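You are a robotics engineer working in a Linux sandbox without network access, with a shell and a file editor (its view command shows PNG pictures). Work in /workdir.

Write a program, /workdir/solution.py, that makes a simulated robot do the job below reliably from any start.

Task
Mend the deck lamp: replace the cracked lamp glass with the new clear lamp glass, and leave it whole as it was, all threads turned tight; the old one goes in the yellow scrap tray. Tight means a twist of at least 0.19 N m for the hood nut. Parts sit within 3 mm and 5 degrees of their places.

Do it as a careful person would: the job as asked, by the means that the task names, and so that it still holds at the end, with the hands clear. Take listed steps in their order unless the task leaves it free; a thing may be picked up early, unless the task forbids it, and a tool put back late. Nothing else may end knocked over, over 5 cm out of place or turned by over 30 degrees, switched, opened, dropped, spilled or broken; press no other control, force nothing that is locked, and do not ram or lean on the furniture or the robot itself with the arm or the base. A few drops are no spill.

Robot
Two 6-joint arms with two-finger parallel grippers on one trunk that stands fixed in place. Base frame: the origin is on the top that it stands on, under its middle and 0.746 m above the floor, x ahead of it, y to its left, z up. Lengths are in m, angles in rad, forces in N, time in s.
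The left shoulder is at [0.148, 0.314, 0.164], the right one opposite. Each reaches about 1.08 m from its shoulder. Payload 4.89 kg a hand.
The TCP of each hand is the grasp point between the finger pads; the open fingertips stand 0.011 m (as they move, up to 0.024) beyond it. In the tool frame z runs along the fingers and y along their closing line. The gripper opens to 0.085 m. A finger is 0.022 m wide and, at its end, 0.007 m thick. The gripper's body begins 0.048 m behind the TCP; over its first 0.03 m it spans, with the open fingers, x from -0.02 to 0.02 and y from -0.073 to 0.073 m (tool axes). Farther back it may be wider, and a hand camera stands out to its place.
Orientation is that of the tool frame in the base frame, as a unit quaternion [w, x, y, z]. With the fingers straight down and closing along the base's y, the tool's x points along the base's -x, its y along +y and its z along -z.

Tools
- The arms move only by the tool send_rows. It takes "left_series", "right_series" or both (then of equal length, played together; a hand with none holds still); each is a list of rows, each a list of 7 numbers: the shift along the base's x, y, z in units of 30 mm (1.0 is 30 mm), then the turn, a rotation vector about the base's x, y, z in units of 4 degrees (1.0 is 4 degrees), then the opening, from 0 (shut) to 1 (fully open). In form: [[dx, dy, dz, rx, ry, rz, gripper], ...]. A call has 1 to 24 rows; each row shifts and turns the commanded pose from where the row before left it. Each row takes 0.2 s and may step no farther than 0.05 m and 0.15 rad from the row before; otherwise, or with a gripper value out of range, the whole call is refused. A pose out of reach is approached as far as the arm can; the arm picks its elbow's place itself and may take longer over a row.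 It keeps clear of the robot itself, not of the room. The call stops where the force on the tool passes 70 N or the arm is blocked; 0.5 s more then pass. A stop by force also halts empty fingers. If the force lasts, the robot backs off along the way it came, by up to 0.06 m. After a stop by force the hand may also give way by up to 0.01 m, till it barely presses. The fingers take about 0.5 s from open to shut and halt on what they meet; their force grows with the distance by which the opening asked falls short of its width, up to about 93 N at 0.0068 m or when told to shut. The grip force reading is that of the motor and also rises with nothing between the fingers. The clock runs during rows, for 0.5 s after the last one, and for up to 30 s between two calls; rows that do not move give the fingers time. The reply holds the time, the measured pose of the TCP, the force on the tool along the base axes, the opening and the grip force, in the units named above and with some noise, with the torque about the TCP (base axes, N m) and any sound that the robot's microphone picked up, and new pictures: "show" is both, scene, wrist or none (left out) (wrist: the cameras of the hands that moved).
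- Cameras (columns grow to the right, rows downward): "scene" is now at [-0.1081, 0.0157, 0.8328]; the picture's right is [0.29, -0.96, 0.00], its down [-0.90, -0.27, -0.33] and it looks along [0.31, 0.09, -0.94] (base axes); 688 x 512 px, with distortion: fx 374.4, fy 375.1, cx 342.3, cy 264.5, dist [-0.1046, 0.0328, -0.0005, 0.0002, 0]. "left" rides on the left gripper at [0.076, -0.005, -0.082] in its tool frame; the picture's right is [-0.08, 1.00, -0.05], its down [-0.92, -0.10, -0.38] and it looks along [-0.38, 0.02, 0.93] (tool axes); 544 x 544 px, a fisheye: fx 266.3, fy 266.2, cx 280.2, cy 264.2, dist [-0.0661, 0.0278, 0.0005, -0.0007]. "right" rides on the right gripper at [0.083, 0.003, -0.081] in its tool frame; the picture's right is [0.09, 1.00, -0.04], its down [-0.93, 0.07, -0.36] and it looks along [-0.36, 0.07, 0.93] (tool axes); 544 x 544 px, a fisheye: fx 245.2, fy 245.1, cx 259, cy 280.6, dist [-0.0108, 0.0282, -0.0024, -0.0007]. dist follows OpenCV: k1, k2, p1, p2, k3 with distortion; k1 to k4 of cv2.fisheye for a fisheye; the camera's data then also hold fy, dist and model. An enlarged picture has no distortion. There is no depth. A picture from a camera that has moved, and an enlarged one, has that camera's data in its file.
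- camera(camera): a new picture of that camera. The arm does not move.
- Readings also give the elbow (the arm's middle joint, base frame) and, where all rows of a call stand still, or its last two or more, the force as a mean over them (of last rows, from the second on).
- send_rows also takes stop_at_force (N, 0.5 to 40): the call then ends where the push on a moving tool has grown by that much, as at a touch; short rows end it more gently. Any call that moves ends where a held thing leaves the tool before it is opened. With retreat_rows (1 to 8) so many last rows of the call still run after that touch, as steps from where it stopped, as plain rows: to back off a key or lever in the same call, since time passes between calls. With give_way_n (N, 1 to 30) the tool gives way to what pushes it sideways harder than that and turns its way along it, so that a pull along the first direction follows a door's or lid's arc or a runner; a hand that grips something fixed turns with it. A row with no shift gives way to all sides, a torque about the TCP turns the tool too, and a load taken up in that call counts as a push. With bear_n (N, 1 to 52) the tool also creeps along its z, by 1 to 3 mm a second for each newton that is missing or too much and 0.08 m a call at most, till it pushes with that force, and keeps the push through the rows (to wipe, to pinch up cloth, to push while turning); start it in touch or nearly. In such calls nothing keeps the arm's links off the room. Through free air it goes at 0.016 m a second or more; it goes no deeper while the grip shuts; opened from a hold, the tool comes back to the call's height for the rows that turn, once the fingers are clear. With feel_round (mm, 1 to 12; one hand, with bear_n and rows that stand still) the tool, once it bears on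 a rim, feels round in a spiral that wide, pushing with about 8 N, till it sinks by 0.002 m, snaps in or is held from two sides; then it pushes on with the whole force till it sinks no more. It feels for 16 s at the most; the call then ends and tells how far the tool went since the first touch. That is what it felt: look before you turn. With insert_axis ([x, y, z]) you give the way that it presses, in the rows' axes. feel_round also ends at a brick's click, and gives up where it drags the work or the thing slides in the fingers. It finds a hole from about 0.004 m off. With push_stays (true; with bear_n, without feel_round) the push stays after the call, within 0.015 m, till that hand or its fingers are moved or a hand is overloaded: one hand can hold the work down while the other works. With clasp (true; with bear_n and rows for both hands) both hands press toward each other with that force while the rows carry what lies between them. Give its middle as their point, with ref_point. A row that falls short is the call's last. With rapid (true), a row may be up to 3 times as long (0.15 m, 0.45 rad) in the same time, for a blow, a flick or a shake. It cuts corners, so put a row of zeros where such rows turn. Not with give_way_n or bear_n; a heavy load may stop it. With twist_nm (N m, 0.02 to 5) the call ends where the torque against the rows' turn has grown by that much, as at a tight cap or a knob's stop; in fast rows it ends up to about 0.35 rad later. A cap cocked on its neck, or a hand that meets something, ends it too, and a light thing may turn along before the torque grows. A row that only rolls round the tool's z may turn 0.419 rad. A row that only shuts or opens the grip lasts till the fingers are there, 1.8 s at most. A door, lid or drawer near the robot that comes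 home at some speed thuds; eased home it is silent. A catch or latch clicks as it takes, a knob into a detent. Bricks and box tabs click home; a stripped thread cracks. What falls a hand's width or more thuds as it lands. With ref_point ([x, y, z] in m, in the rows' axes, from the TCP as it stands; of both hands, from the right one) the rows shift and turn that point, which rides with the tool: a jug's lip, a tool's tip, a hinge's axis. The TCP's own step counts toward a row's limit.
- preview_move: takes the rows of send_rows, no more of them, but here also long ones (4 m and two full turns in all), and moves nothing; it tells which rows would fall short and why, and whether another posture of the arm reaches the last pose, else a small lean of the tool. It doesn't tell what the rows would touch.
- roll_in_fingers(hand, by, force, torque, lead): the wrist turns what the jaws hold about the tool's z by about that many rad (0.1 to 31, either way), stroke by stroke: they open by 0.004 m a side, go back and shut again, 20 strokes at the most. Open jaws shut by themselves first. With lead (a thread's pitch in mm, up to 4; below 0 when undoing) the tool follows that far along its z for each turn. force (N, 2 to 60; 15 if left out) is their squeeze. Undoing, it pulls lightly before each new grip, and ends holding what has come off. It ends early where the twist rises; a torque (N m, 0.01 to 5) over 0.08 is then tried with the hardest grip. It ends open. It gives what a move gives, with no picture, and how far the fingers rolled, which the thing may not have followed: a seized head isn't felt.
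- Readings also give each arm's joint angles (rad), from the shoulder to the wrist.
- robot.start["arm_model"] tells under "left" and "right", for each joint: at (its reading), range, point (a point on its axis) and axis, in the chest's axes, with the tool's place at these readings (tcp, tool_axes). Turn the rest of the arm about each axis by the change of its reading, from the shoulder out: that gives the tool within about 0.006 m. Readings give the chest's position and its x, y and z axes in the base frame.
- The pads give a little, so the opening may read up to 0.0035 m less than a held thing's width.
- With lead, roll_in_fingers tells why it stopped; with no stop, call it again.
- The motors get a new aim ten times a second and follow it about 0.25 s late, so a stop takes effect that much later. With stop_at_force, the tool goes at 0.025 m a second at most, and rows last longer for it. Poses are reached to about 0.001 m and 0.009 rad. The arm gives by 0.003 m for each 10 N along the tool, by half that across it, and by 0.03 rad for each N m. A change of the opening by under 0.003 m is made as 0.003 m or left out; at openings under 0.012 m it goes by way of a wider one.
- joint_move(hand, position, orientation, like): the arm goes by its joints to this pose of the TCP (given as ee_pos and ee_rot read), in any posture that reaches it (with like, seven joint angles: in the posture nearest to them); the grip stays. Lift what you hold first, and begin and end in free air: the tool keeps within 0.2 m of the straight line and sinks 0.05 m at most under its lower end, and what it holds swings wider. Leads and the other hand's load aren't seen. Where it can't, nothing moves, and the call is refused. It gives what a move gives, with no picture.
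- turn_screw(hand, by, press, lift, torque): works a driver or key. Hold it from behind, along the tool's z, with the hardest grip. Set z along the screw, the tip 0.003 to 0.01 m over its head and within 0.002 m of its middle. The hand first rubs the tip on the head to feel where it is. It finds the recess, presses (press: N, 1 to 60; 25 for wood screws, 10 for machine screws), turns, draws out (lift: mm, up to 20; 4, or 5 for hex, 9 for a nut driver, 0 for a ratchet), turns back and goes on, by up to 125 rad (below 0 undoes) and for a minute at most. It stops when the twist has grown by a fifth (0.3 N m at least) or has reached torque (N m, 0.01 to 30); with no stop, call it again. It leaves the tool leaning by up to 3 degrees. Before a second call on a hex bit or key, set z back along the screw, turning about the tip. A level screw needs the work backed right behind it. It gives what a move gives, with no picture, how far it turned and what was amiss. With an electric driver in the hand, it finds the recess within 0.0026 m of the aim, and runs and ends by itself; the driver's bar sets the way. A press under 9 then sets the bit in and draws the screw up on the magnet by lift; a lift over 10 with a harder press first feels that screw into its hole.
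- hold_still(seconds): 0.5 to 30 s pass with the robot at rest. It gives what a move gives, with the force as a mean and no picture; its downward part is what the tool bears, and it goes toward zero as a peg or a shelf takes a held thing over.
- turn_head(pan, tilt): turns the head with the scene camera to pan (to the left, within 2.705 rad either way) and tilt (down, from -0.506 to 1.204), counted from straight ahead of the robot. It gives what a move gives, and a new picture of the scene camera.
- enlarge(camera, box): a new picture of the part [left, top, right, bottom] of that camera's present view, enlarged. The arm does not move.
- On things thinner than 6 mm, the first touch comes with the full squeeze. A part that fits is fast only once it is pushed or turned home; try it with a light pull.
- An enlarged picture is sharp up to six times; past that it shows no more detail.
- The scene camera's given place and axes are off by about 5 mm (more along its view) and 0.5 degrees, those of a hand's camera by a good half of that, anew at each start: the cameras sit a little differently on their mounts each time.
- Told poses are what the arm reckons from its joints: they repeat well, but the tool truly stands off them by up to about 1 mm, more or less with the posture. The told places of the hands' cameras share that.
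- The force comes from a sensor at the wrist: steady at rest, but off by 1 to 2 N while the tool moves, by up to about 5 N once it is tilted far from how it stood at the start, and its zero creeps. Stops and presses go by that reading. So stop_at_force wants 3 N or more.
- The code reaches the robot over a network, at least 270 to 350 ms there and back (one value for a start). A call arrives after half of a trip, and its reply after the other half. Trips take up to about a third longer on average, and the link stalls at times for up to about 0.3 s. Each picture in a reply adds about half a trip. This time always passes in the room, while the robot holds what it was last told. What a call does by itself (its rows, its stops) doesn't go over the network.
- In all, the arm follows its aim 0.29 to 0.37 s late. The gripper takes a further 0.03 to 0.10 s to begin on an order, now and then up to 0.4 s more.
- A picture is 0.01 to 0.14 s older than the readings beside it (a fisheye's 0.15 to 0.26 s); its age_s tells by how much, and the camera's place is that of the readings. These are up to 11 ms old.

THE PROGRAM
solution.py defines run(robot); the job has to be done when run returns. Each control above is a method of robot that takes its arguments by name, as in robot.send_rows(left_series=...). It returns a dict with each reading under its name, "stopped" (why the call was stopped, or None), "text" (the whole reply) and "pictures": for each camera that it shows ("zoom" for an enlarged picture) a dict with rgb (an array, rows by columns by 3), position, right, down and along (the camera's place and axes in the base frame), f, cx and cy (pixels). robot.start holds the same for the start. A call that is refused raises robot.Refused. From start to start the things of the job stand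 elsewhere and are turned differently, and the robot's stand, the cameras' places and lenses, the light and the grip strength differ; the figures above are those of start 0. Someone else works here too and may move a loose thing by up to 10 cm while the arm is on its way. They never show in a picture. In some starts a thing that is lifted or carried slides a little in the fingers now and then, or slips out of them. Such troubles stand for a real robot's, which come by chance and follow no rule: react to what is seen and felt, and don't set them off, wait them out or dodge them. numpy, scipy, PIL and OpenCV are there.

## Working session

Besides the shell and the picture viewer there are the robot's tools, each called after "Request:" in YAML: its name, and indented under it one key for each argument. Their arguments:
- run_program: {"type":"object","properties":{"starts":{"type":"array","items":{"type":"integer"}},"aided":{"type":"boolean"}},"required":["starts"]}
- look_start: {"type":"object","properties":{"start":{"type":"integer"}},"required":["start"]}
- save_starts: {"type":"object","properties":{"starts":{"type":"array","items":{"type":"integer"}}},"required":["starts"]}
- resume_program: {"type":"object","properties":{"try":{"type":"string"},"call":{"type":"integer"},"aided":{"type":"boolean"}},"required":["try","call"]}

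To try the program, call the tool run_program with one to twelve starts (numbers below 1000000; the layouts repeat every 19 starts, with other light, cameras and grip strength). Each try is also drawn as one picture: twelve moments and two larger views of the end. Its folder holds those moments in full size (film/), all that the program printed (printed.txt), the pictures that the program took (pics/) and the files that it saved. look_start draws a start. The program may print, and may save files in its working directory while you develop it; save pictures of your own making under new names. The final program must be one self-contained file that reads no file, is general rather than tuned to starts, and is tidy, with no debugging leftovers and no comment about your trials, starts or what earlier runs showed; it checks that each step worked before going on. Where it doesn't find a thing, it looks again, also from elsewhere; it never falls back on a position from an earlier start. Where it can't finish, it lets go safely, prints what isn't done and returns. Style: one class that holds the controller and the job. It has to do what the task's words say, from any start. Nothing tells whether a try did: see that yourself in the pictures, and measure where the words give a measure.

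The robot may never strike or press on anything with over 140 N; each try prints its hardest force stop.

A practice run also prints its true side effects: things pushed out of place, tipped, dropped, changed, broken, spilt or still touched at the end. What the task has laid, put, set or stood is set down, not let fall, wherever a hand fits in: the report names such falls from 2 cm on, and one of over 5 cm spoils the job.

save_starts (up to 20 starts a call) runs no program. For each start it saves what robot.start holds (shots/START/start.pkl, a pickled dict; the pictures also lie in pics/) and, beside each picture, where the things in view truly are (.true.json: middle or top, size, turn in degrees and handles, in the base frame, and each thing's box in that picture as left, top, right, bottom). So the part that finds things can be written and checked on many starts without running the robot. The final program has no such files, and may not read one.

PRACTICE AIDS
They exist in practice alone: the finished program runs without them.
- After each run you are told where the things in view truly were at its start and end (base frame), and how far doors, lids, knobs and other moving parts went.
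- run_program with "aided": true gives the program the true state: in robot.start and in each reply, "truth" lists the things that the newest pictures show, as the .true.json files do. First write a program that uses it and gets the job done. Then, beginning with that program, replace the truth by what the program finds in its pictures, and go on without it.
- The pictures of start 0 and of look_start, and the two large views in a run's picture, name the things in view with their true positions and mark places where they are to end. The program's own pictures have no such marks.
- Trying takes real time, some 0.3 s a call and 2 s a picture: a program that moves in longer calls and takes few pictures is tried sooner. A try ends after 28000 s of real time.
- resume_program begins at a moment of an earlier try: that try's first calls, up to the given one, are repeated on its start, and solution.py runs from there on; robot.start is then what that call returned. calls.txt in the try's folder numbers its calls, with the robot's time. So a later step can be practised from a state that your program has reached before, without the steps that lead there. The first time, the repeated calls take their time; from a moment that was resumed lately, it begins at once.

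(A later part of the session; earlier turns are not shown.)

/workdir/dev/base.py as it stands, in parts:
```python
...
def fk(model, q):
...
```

View /workdir/v/b.png

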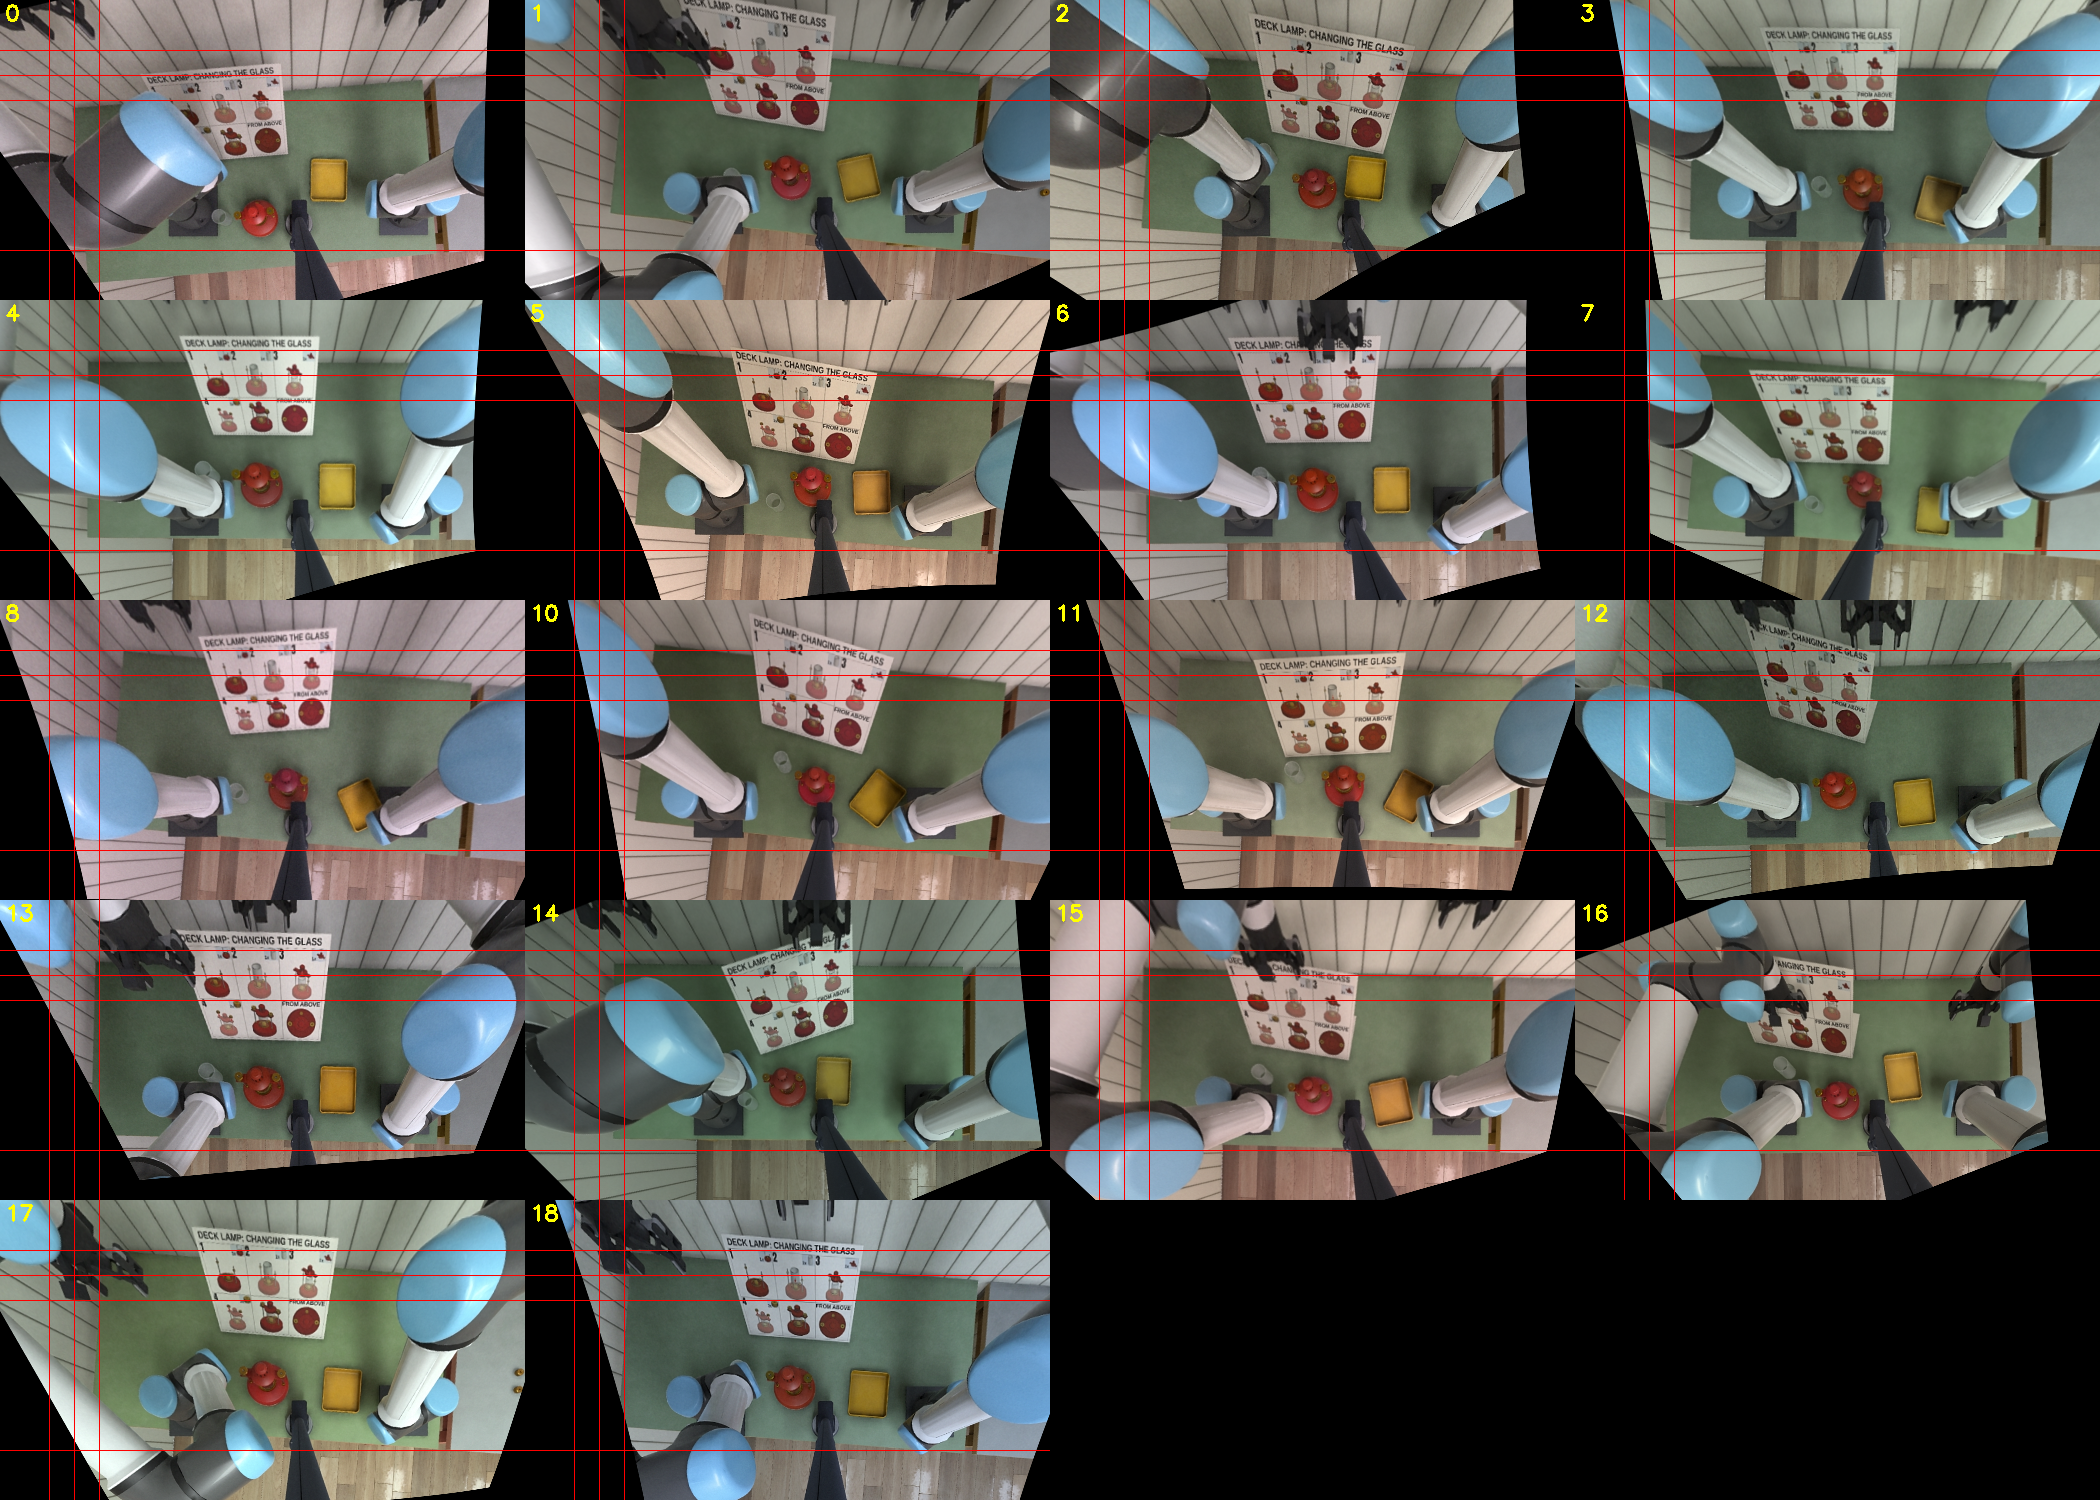

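View /workdir/v/a.png

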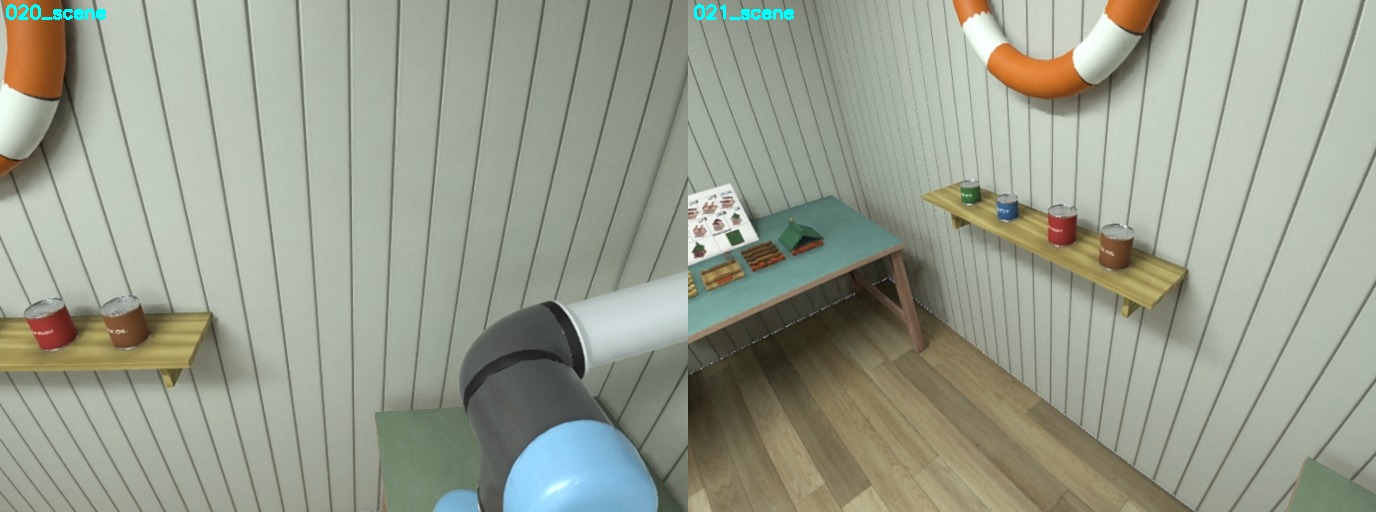

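```bash
cd /workdir/dev; cat > kin.py <<'EOF'
from base import *
UP=np.array([0.,0,1])
SIDE={'left':-1.,'right':1.}
def unit(v): return v/np.linalg.norm(v,axis=-1,keepdims=True)
def dot(a,b): return (a*b).sum(-1)
def chain(hand,q):
    """q: (...,6) = heading, shoulder, elbow, wrist1, wrist2, roll (robot's readings)"""
    s=SIDE[hand]; q=np.asarray(q,float); h=s*q[...,0]; o=0*h
    u=np.stack([np.cos(h),np.sin(h),o],-1); n=s*np.stack([-np.sin(h),np.cos(h),o],-1)
    d=lambda a: np.sin(a)[...,None]*u+np.cos(a)[...,None]*UP
    B=np.array([.06,-.42*s,.164])+0*u
    E=B+.007*n+.425*d(q[...,1]); W1=E+.392*d(q[...,1]+q[...,2]); W2=W1+.127*n
    ph=q[...,1]+q[...,2]-q[...,3]; a=d(ph+np.pi/2); W3=W2+.1*a
    z=np.sin(q[...,4])[...,None]*d(ph+np.pi)+np.cos(q[...,4])[...,None]*n*SG5
    x0=-a; y0=np.cross(z,x0); r=s*q[...,5]
    x=np.cos(r)[...,None]*x0+np.sin(r)[...,None]*y0
    R=np.stack([x,np.cross(z,x),z],-1)
    return W3+.242*z,R,(B,n,E,W1,W2,W3,a)
SG5=1
def ik(hand,p,R):
    s=SIDE[hand]; z=R[...,2]; W=p-.242*z-np.array([.06,-.42*s,.164])
    with np.errstate(invalid='ignore'):
        h=np.arctan2(W[...,1],W[...,0])-s*np.arcsin(.134/np.hypot(W[...,0],W[...,1])); o=0*h
        u=np.stack([np.cos(h),np.sin(h),o],-1); n=s*np.stack([-np.sin(h),np.cos(h),o],-1)
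        q5=np.arccos(SG5*dot(z,n)); ph=np.arctan2(-dot(z,u),-z[...,2])
        a=np.cos(ph)[...,None]*u-np.sin(ph)[...,None]*UP
        r,t=dot(W-.1*a,u),(W-.1*a)[...,2]
        q3=np.arccos((r*r+t*t-.425**2-.392**2)/(2*.425*.392))
        q1=np.arctan2(r,t)-np.arctan2(.392*np.sin(q3),.425+.392*np.cos(q3))
        q6=s*np.arctan2(dot(R[...,0],np.cross(z,-a)),dot(R[...,0],-a))
    return np.stack([(s*h+np.pi)%(2*np.pi)-np.pi,q1,q3,q1+q3-ph,q5,q6],-1)
if __name__=='__main__':
    s=pickle.load(open('../shots/0/start.pkl','rb')); rng=np.random.default_rng(0)
    for h in SIDE:
        for k in range(4):
            q=np.array(s['arm_model'][h]['at'])+rng.normal(size=7)*.4
            p,R,_,_=fk(s['arm_model'][h],q); q6=np.delete(q,2); P,Q,_=chain(h,q6)
            print(h,p-P,np.abs(R-Q).max().round(4),ik(h,P,Q)-q6)
EOF
python3 kin.py
```

```text
left [-0.0001 -0.      0.    ] 0.0 [-0. -0. -0.  0.  0. -0.]
left [-0.  0.  0.] 0.0001 [-0. -0.  0.  0.  0.  0.]
left [-0.0001 -0.      0.    ] 0.0001 [ 0. -0.  0.  0.  0.  0.]
left [-0.      0.0001  0.    ] 0.0001 [0. 0. 0. 0. 0. 0.]
right [-0.      0.0001 -0.    ] 0.0001 [ 0.  0. -0. -0.  0. -0.]
right [-0.      0.0001  0.    ] 0.0001 [ 0. -0.  0.  0.  0.  0.]
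right [0. 0. 0.] 0.0001 [ 0.  0. -0.  0.  0.  0.]
right [-0.0001  0.      0.    ] 0.0001 [ 0. -0.  0.  0.  0.  0.]
```

```bash
cd /workdir; ls; ls dev runs; cat dev/base.py; cat dev/kin.py
```

```text
dev
pics
runs
shots
solution.py
start0
v
dev:
base.py
e1.py
e2.py
e3.py
e4.py
e5.py
e6.py
e7.py
kin.py
last.sh
mont.py
ov.py
t.py

runs:
002_start11
004_start4
005_start4
006_start4
007_start4
008_start4
009_start4
010_start4
import numpy as np, cv2, json, pickle
from scipy.spatial.transform import Rotation as Rot
np.set_printoptions(precision=4, suppress=True, linewidth=150)

def down(yaw, tilt=0.0):
    """tool frame: fingers down, yaw about base z; tilt about tool y"""
    return Rot.from_rotvec([0,0,yaw]).as_matrix() @ np.diag([-1.,1,-1]) @ Rot.from_rotvec([0,tilt,0]).as_matrix()
def q2R(q): return Rot.from_quat([q[1],q[2],q[3],q[0]]).as_matrix()
def R2q(R):
    q=Rot.from_matrix(R).as_quat(); return [float(q[3]),float(q[0]),float(q[1]),float(q[2])]
def cam_R(p): return np.array([p['right'],p['down'],p['along']],float)
def project(p, X):
    X=np.asarray(X,float); c=(X-np.asarray(p['position']))@cam_R(p).T
    x,y,z=c[...,0],c[...,1],c[...,2]
    m=p.get('model'); fy=p.get('fy',p['f'])
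    if m=='fisheye':
        r=np.hypot(x,y)+1e-12; t=np.arctan2(r,z); k=p['dist']
        d=t*(1+k[0]*t**2+k[1]*t**4+k[2]*t**6+k[3]*t**8); u,v=x*d/r,y*d/r
    else:
        u,v=x/z,y/z
        if m:
            k=p['dist']; r2=u*u+v*v; g=1+k[0]*r2+k[1]*r2**2+k[4]*r2**3
            u,v=u*g+2*k[2]*u*v+k[3]*(r2+2*u*u), v*g+k[2]*(r2+2*v*v)+2*k[3]*u*v
    return np.stack([p['f']*u+p['cx'],fy*v+p['cy']],-1)
def rays(p, uv):
    uv=np.asarray(uv,float); m=p.get('model'); fy=p.get('fy',p['f'])
    a,b=(uv[...,0]-p['cx'])/p['f'],(uv[...,1]-p['cy'])/fy
    if m=='fisheye':
        d=np.hypot(a,b)+1e-12; t=d.copy(); k=p['dist']
        for _ in range(12): t=d/(1+k[0]*t**2+k[1]*t**4+k[2]*t**6+k[3]*t**8)
        c=np.stack([a/d*np.sin(t),b/d*np.sin(t),np.cos(t)],-1)
    else:
        u,v=a,b
        if m:
            k=p['dist']
            for _ in range(12):
                r2=u*u+v*v; g=1+k[0]*r2+k[1]*r2**2+k[4]*r2**3
                u,v=(a-2*k[2]*u*v-k[3]*(r2+2*u*u))/g,(b-k[2]*(r2+2*v*v)-2*k[3]*u*v)/g
        c=np.stack([u,v,np.ones_like(u)],-1); c/=np.linalg.norm(c,axis=-1,keepdims=True)
    return c@cam_R(p)
def on_plane(p, uv, z):
    d=rays(p,uv); o=np.asarray(p['position']); return o+d*((z-o[2])/d[...,2])[...,None]
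def load_pic(path):
    p=json.load(open(path.replace('.png','.json'))); p['rgb']=cv2.imread(path)[...,::-1].copy(); return p

def fk(model, q):
    R=np.eye(3); t=np.zeros(3); pts=[]; axs=[]
    for i in range(7):
        a=np.array(model['axis'][i]); p=np.array(model['point'][i])
        pts.append(R@p+t); axs.append(R@a)
        if i==2: continue
        Ri=Rot.from_rotvec(a/np.linalg.norm(a)*(q[i]-model['at'][i])).as_matrix()
        t=t+R@(p-Ri@p); R=R@Ri
    off=np.array([0,0,.164])
    return R@np.array(model['tcp'])+t+off, R@np.array(model['tool_axes']).T, np.array(pts)+off, np.array(axs)

class Bot:
    def __init__(s, robot):
        s.r=robot; s.last=robot.start; s.open={'left':1.0,'right':1.0}
        s.truth={}
    def pos(s,h): return np.array(s.last[h+'_ee_pos'])
    def rot(s,h): return q2R(s.last[h+'_ee_rot'])
    def rep(s,h,tag=''):
        l=s.last
        print(f"[{l['time']:.1f}] {tag} {h} p={s.pos(h)} rv={np.degrees(Rot.from_matrix(s.rot(h)@down(0).T).as_rotvec()).round(2)} F={l[h+'_force']} T={l[h+'_wrist_torque']} w={l[h+'_gripper_width']} g={l[h+'_grasp_force']} q={l[h+'_joint angles']} stop={l['stopped']}")
    def call(s,name,**k):
        r=getattr(s.r,name)(**k)
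        if 'left_ee_pos' in r: s.last=r
        return r
    def rows(s,h,p,R=None,opening=None,step=.04,turn=.13):
        d=np.asarray(p)-s.pos(h)
        rv=np.zeros(3) if R is None else Rot.from_matrix(R@s.rot(h).T).as_rotvec()
        n=int(max(1,np.ceil(np.linalg.norm(d)/step),np.ceil(np.linalg.norm(rv)/turn)))
        if opening is not None: s.open[h]=opening
        return [[*map(float,d/n/.03),*map(float,np.degrees(rv/n)/4),float(s.open[h])]]*n
    def go(s,h,p,R=None,opening=None,step=.04,turn=.13,**k):
        rows=s.rows(h,p,R,opening,step,turn)
        for i in range(0,len(rows),24):
            r=s.call('send_rows',**{h+'_series':rows[i:i+24]},show='none',**k)
            if r['stopped']: break
        s.rep(h,'go'); return r
    def grip(s,h,width,n=1):
        s.open[h]=float(np.clip(width/.085,0,1))
        r=s.call('send_rows',**{h+'_series':[[0,0,0,0,0,0,s.open[h]]]*n},show='none'); s.rep(h,'grip'); return r
    def pic(s,c): return s.call('camera',camera=c)['pictures'][c]
    def zoom(s,c,box): return s.call('enlarge',camera=c,box=[int(round(b)) for b in box])['pictures']['zoom']
    def zoom_at(s,c,pic,X,half):
        u,v=project(pic,X); H,W=pic['rgb'].shape[:2]
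        u=np.clip(u,half,W-half); v=np.clip(v,half,H-half)
        return s.zoom(c,[u-half,v-half,u+half,v+half])
def things(truth):
    out={}
    for t in truth: out.setdefault(t['name'],[]).append(t)
    return out

def ext(w): return 0.011+np.sqrt(.0575**2-(w/2-.0055)**2)-.044
BASE={'left':np.array([.06,.42]),'right':np.array([.06,-.42])}
def path(b,h,poses,step=.04,turn=.13,**k):
    p,R=b.pos(h),b.rot(h); rows=[]
    for P,Q in poses:
        d=np.asarray(P)-p; rv=Rot.from_matrix(Q@R.T).as_rotvec()
        n=int(max(1,np.ceil(np.linalg.norm(d)/step),np.ceil(np.linalg.norm(rv)/turn)))
        rows+=[[*map(float,d/n/.03),*map(float,np.degrees(rv/n)/4),float(b.open[h])]]*n
        p,R=np.asarray(P),Q
    for i in range(0,len(rows),24):
        r=b.call('send_rows',**{h+'_series':rows[i:i+24]},show='none',**k)
        extra(r)
        if r['stopped']: break
    b.rep(h,'path')
KNOWN=('time','left_','right_','chest','head pan','left joints allow','right joints allow')
def extra(r):
    for l in r['text'].split('\n'):
        if not l.startswith(KNOWN): print('   >>',l)
def left_pose(head,rho,z):
    c,s=np.cos(head),np.sin(head)
    return np.array([.06+rho*c+.134*s,.42+rho*s-.134*c,z])
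def park_left(b,end):
    h0=-b.last['left_joint angles'][0]; p=b.pos('left')
    rho0=(p[:2]-BASE['left'])@[np.cos(h0),np.sin(h0)]
    poses=[(left_pose(h0,rho0,max(p[2],.42)),down(0)),(left_pose(h0,.25,.59),down(0))]
    for a in np.linspace(h0,end,int(abs(end-h0)/.12)+2)[1:]: poses.append((left_pose(a,.25,.59),down(a-h0)))
    path(b,'left',poses)
def tru(b,cam='right',names=('nut','hood','glass','deck')):
    out=[]
    for t in b.call('camera',camera=cam)['truth']:
        if any(n in t['name'] for n in names): out.append(f"{t['name']} {t['centre']} y{t['yaw']} t{t['tilt']}")
    print('      '+' | '.join(out))
def turn(b,h,deg,n=1,dz=0,still=0,**k):
    r=b.call('send_rows',**{h+'_series':[[0,0,dz/n/.03,0,0,deg/n/4,b.open[h]]]*n+[[0,0,0,0,0,0,b.open[h]]]*still},show='none',**k); extra(r); b.rep(h,f'turn {deg}'); return r
import time
def seq(b,h,steps,**k):
    """steps: list of (pos, R, width, nrows)"""
    p,R=b.pos(h),b.rot(h); rows=[]
    for P,Q,w,n in steps:
        d=np.asarray(P)-p; rv=Rot.from_matrix(Q@R.T).as_rotvec()
        b.open[h]=float(np.clip(w/.085,0,1))
        rows+=[[*map(float,d/n/.03),*map(float,np.degrees(rv/n)/4),b.open[h]]]*n
        p,R=np.asarray(P),Q
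    r=b.call('send_rows',**{h+'_series':rows},show='none',**k); extra(r); b.rep(h,'seq'); return r
from base import *
UP=np.array([0.,0,1])
SIDE={'left':-1.,'right':1.}
def unit(v): return v/np.linalg.norm(v,axis=-1,keepdims=True)
def dot(a,b): return (a*b).sum(-1)
def chain(hand,q):
    """q: (...,6) = heading, shoulder, elbow, wrist1, wrist2, roll (robot's readings)"""
    s=SIDE[hand]; q=np.asarray(q,float); h=s*q[...,0]; o=0*h
    u=np.stack([np.cos(h),np.sin(h),o],-1); n=s*np.stack([-np.sin(h),np.cos(h),o],-1)
    d=lambda a: np.sin(a)[...,None]*u+np.cos(a)[...,None]*UP
    B=np.array([.06,-.42*s,.164])+0*u
    E=B+.007*n+.425*d(q[...,1]); W1=E+.392*d(q[...,1]+q[...,2]); W2=W1+.127*n
    ph=q[...,1]+q[...,2]-q[...,3]; a=d(ph+np.pi/2); W3=W2+.1*a
    z=np.sin(q[...,4])[...,None]*d(ph+np.pi)+np.cos(q[...,4])[...,None]*n*SG5
    x0=-a; y0=np.cross(z,x0); r=s*q[...,5]
    x=np.cos(r)[...,None]*x0+np.sin(r)[...,None]*y0
    R=np.stack([x,np.cross(z,x),z],-1)
    return W3+.242*z,R,(B,n,E,W1,W2,W3,a)
SG5=1
def ik(hand,p,R):
    s=SIDE[hand]; z=R[...,2]; W=p-.242*z-np.array([.06,-.42*s,.164])
    with np.errstate(invalid='ignore'):
        h=np.arctan2(W[...,1],W[...,0])-s*np.arcsin(.134/np.hypot(W[...,0],W[...,1])); o=0*h
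        u=np.stack([np.cos(h),np.sin(h),o],-1); n=s*np.stack([-np.sin(h),np.cos(h),o],-1)
        q5=np.arccos(SG5*dot(z,n)); ph=np.arctan2(-dot(z,u),-z[...,2])
        a=np.cos(ph)[...,None]*u-np.sin(ph)[...,None]*UP
        r,t=dot(W-.1*a,u),(W-.1*a)[...,2]
        q3=np.arccos((r*r+t*t-.425**2-.392**2)/(2*.425*.392))
        q1=np.arctan2(r,t)-np.arctan2(.392*np.sin(q3),.425+.392*np.cos(q3))
        q6=s*np.arctan2(dot(R[...,0],np.cross(z,-a)),dot(R[...,0],-a))
    return np.stack([(s*h+np.pi)%(2*np.pi)-np.pi,q1,q3,q1+q3-ph,q5,q6],-1)
if __name__=='__main__':
    s=pickle.load(open('../shots/0/start.pkl','rb')); rng=np.random.default_rng(0)
    for h in SIDE:
        for k in range(4):
            q=np.array(s['arm_model'][h]['at'])+rng.normal(size=7)*.4
            p,R,_,_=fk(s['arm_model'][h],q); q6=np.delete(q,2); P,Q,_=chain(h,q6)
            print(h,p-P,np.abs(R-Q).max().round(4),ik(h,P,Q)-q6)
```

```bash
cd /workdir; cat dev/e7.py; cat dev/ov.py; cat dev/mont.py; cat shots/4/pics/000_scene.true.json
```

```text
def run(robot):
    b=Bot(robot); h='right'; b.open[h]=.036/.085
    def send(rows,tag,**k):
        R=[[0,0,dz/.03,0,0,a/4,w/.085] for dz,a,w in rows]
        r=b.call('send_rows',right_series=R,show='none',**k); extra(r); b.rep(h,tag); return r
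    try: send([(.0001,-20,.036)],'shiftroll')
    except Exception as e: print('refused',e); send([(0,-20,.036)],'roll')
    send([(.002,0,.036),(0,-20,.036),(0,-20,.036)],'pre')   # yaw 30
    send([(0,0,0),(-.006,0,0)]+[(0,5,0)]*6+[(.006,0,0),(0,0,.036)],'loosen')
    send([(0,-20,.036)]*3+[(0,-10,.036)],'back') # yaw -10
    tru(b)
    for i in range(30):
        send([(0,0,.024)]+[(0,20,.024)]*9+[(.00053,0,.024)],f'stroke {i}')
        if i>14:
            send([(.001,0,.024),(0,0,.024),(0,0,.024)],'pull'); tru(b)
            p=b.pic('right'); b.zoom_at('right',p,b.pos(h)-[0,0,.018],45)
            if b.last['right_force'][2]>-1.0 and i>22: break
            send([(-.001,0,.024),(0,0,.036)]+[(0,-20,.036)]*9,'back')
        else:
            send([(0,0,.036)]+[(0,-20,.036)]*9,'back')
            if i%4==0: tru(b)
from base import *
def circ(c,r,n=60):
    a=np.linspace(0,2*np.pi,n); return np.array(c)+r*np.stack([np.cos(a),np.sin(a),0*a],-1)
def poly(im,p,X,col,s=1):
    uv=project(p,X); cv2.polylines(im,[np.round((uv+.5)*s-.5).astype(np.int32)],False,col,1,cv2.LINE_AA)
def line(a,b,n=20): return np.linspace(a,b,n)
def tri(obs):
    A=np.zeros((3,3)); B=np.zeros(3)
    for p,uv in obs:
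        d=rays(p,uv); M=np.eye(3)-np.outer(d,d); A+=M; B+=M@np.array(p['position'])
    return np.linalg.solve(A,B)
import sys,cv2,glob,numpy as np,os
def mont(files,out,cols=3,size=None):
    ims=[cv2.imread(f) for f in files]
    if size: ims=[cv2.resize(i,None,fx=size/max(i.shape[:2]),fy=size/max(i.shape[:2]),interpolation=cv2.INTER_AREA) for i in ims]
    H=max(i.shape[0] for i in ims); W=max(i.shape[1] for i in ims)
    rows=(len(ims)+cols-1)//cols; M=np.zeros((rows*H,cols*W,3),np.uint8)
    for k,(i,f) in enumerate(zip(ims,files)):
        i=i.copy(); cv2.putText(i,os.path.basename(f)[:-4],(5,18),0,.6,(255,255,0),2)
        M[k//cols*H:k//cols*H+i.shape[0],k%cols*W:k%cols*W+i.shape[1]]=i
    cv2.imwrite(out,M)
if __name__=='__main__':
    run=glob.glob(f'/workdir/runs/{int(sys.argv[1]):03d}_*')[0]
    ids=[int(x) for x in sys.argv[2].split(',')]
    files=sum([sorted(glob.glob(f'{run}/pics/{i:03d}_*.png')) for i in ids],[])
    mont(files,'/workdir/v/a.png',int(sys.argv[3]) if len(sys.argv)>3 else 3,int(sys.argv[4]) if len(sys.argv)>4 else None)
{"time_s": 0.0, "things": [{"name": "clear lamp glass", "centre": [0.187, 0.347, 0.041], "size": [0.06, 0.059, 0.086], "yaw": -91.0, "tilt": 0, "foot_top_z": [-0.002, 0.084], "box": [239, 228, 274, 263]}, {"name": "lamp hood", "centre": [0.145, 0.147, 0.159], "size": [0.151, 0.084, 0.065], "yaw": -91.0, "tilt": 0, "foot_top_z": [0.127, 0.191], "box": [292, 252, 368, 292]}, {"name": "hood nut", "centre": [0.146, 0.209, 0.148], "size": [0.028, 0.028, 0.015], "yaw": -91.0, "tilt": 0, "foot_top_z": [0.141, 0.156], "box": [292, 253, 307, 268]}, {"name": "hood nut", "centre": [0.145, 0.085, 0.148], "size": [0.028, 0.028, 0.015], "yaw": -91.0, "tilt": 0, "foot_top_z": [0.141, 0.156], "box": [352, 269, 367, 286]}, {"name": "cracked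 lamp glass", "centre": [0.145, 0.147, 0.091], "size": [0.06, 0.059, 0.086], "yaw": -91.0, "tilt": 0, "foot_top_z": [0.048, 0.134], "box": [319, 284, 346, 298]}, {"name": "yellow scrap tray", "top": [0.142, -0.143, 0.003], "size": [0.13, 0.165], "yaw": -91.0}, {"name": "leaflet", "centre": [0.444, 0.144, 0.122], "size": [0.392, 0.18, 0.247], "yaw": -91.0, "tilt": 0, "foot_top_z": [-0.002, 0.246], "box": [288, 84, 473, 238]}]}
```

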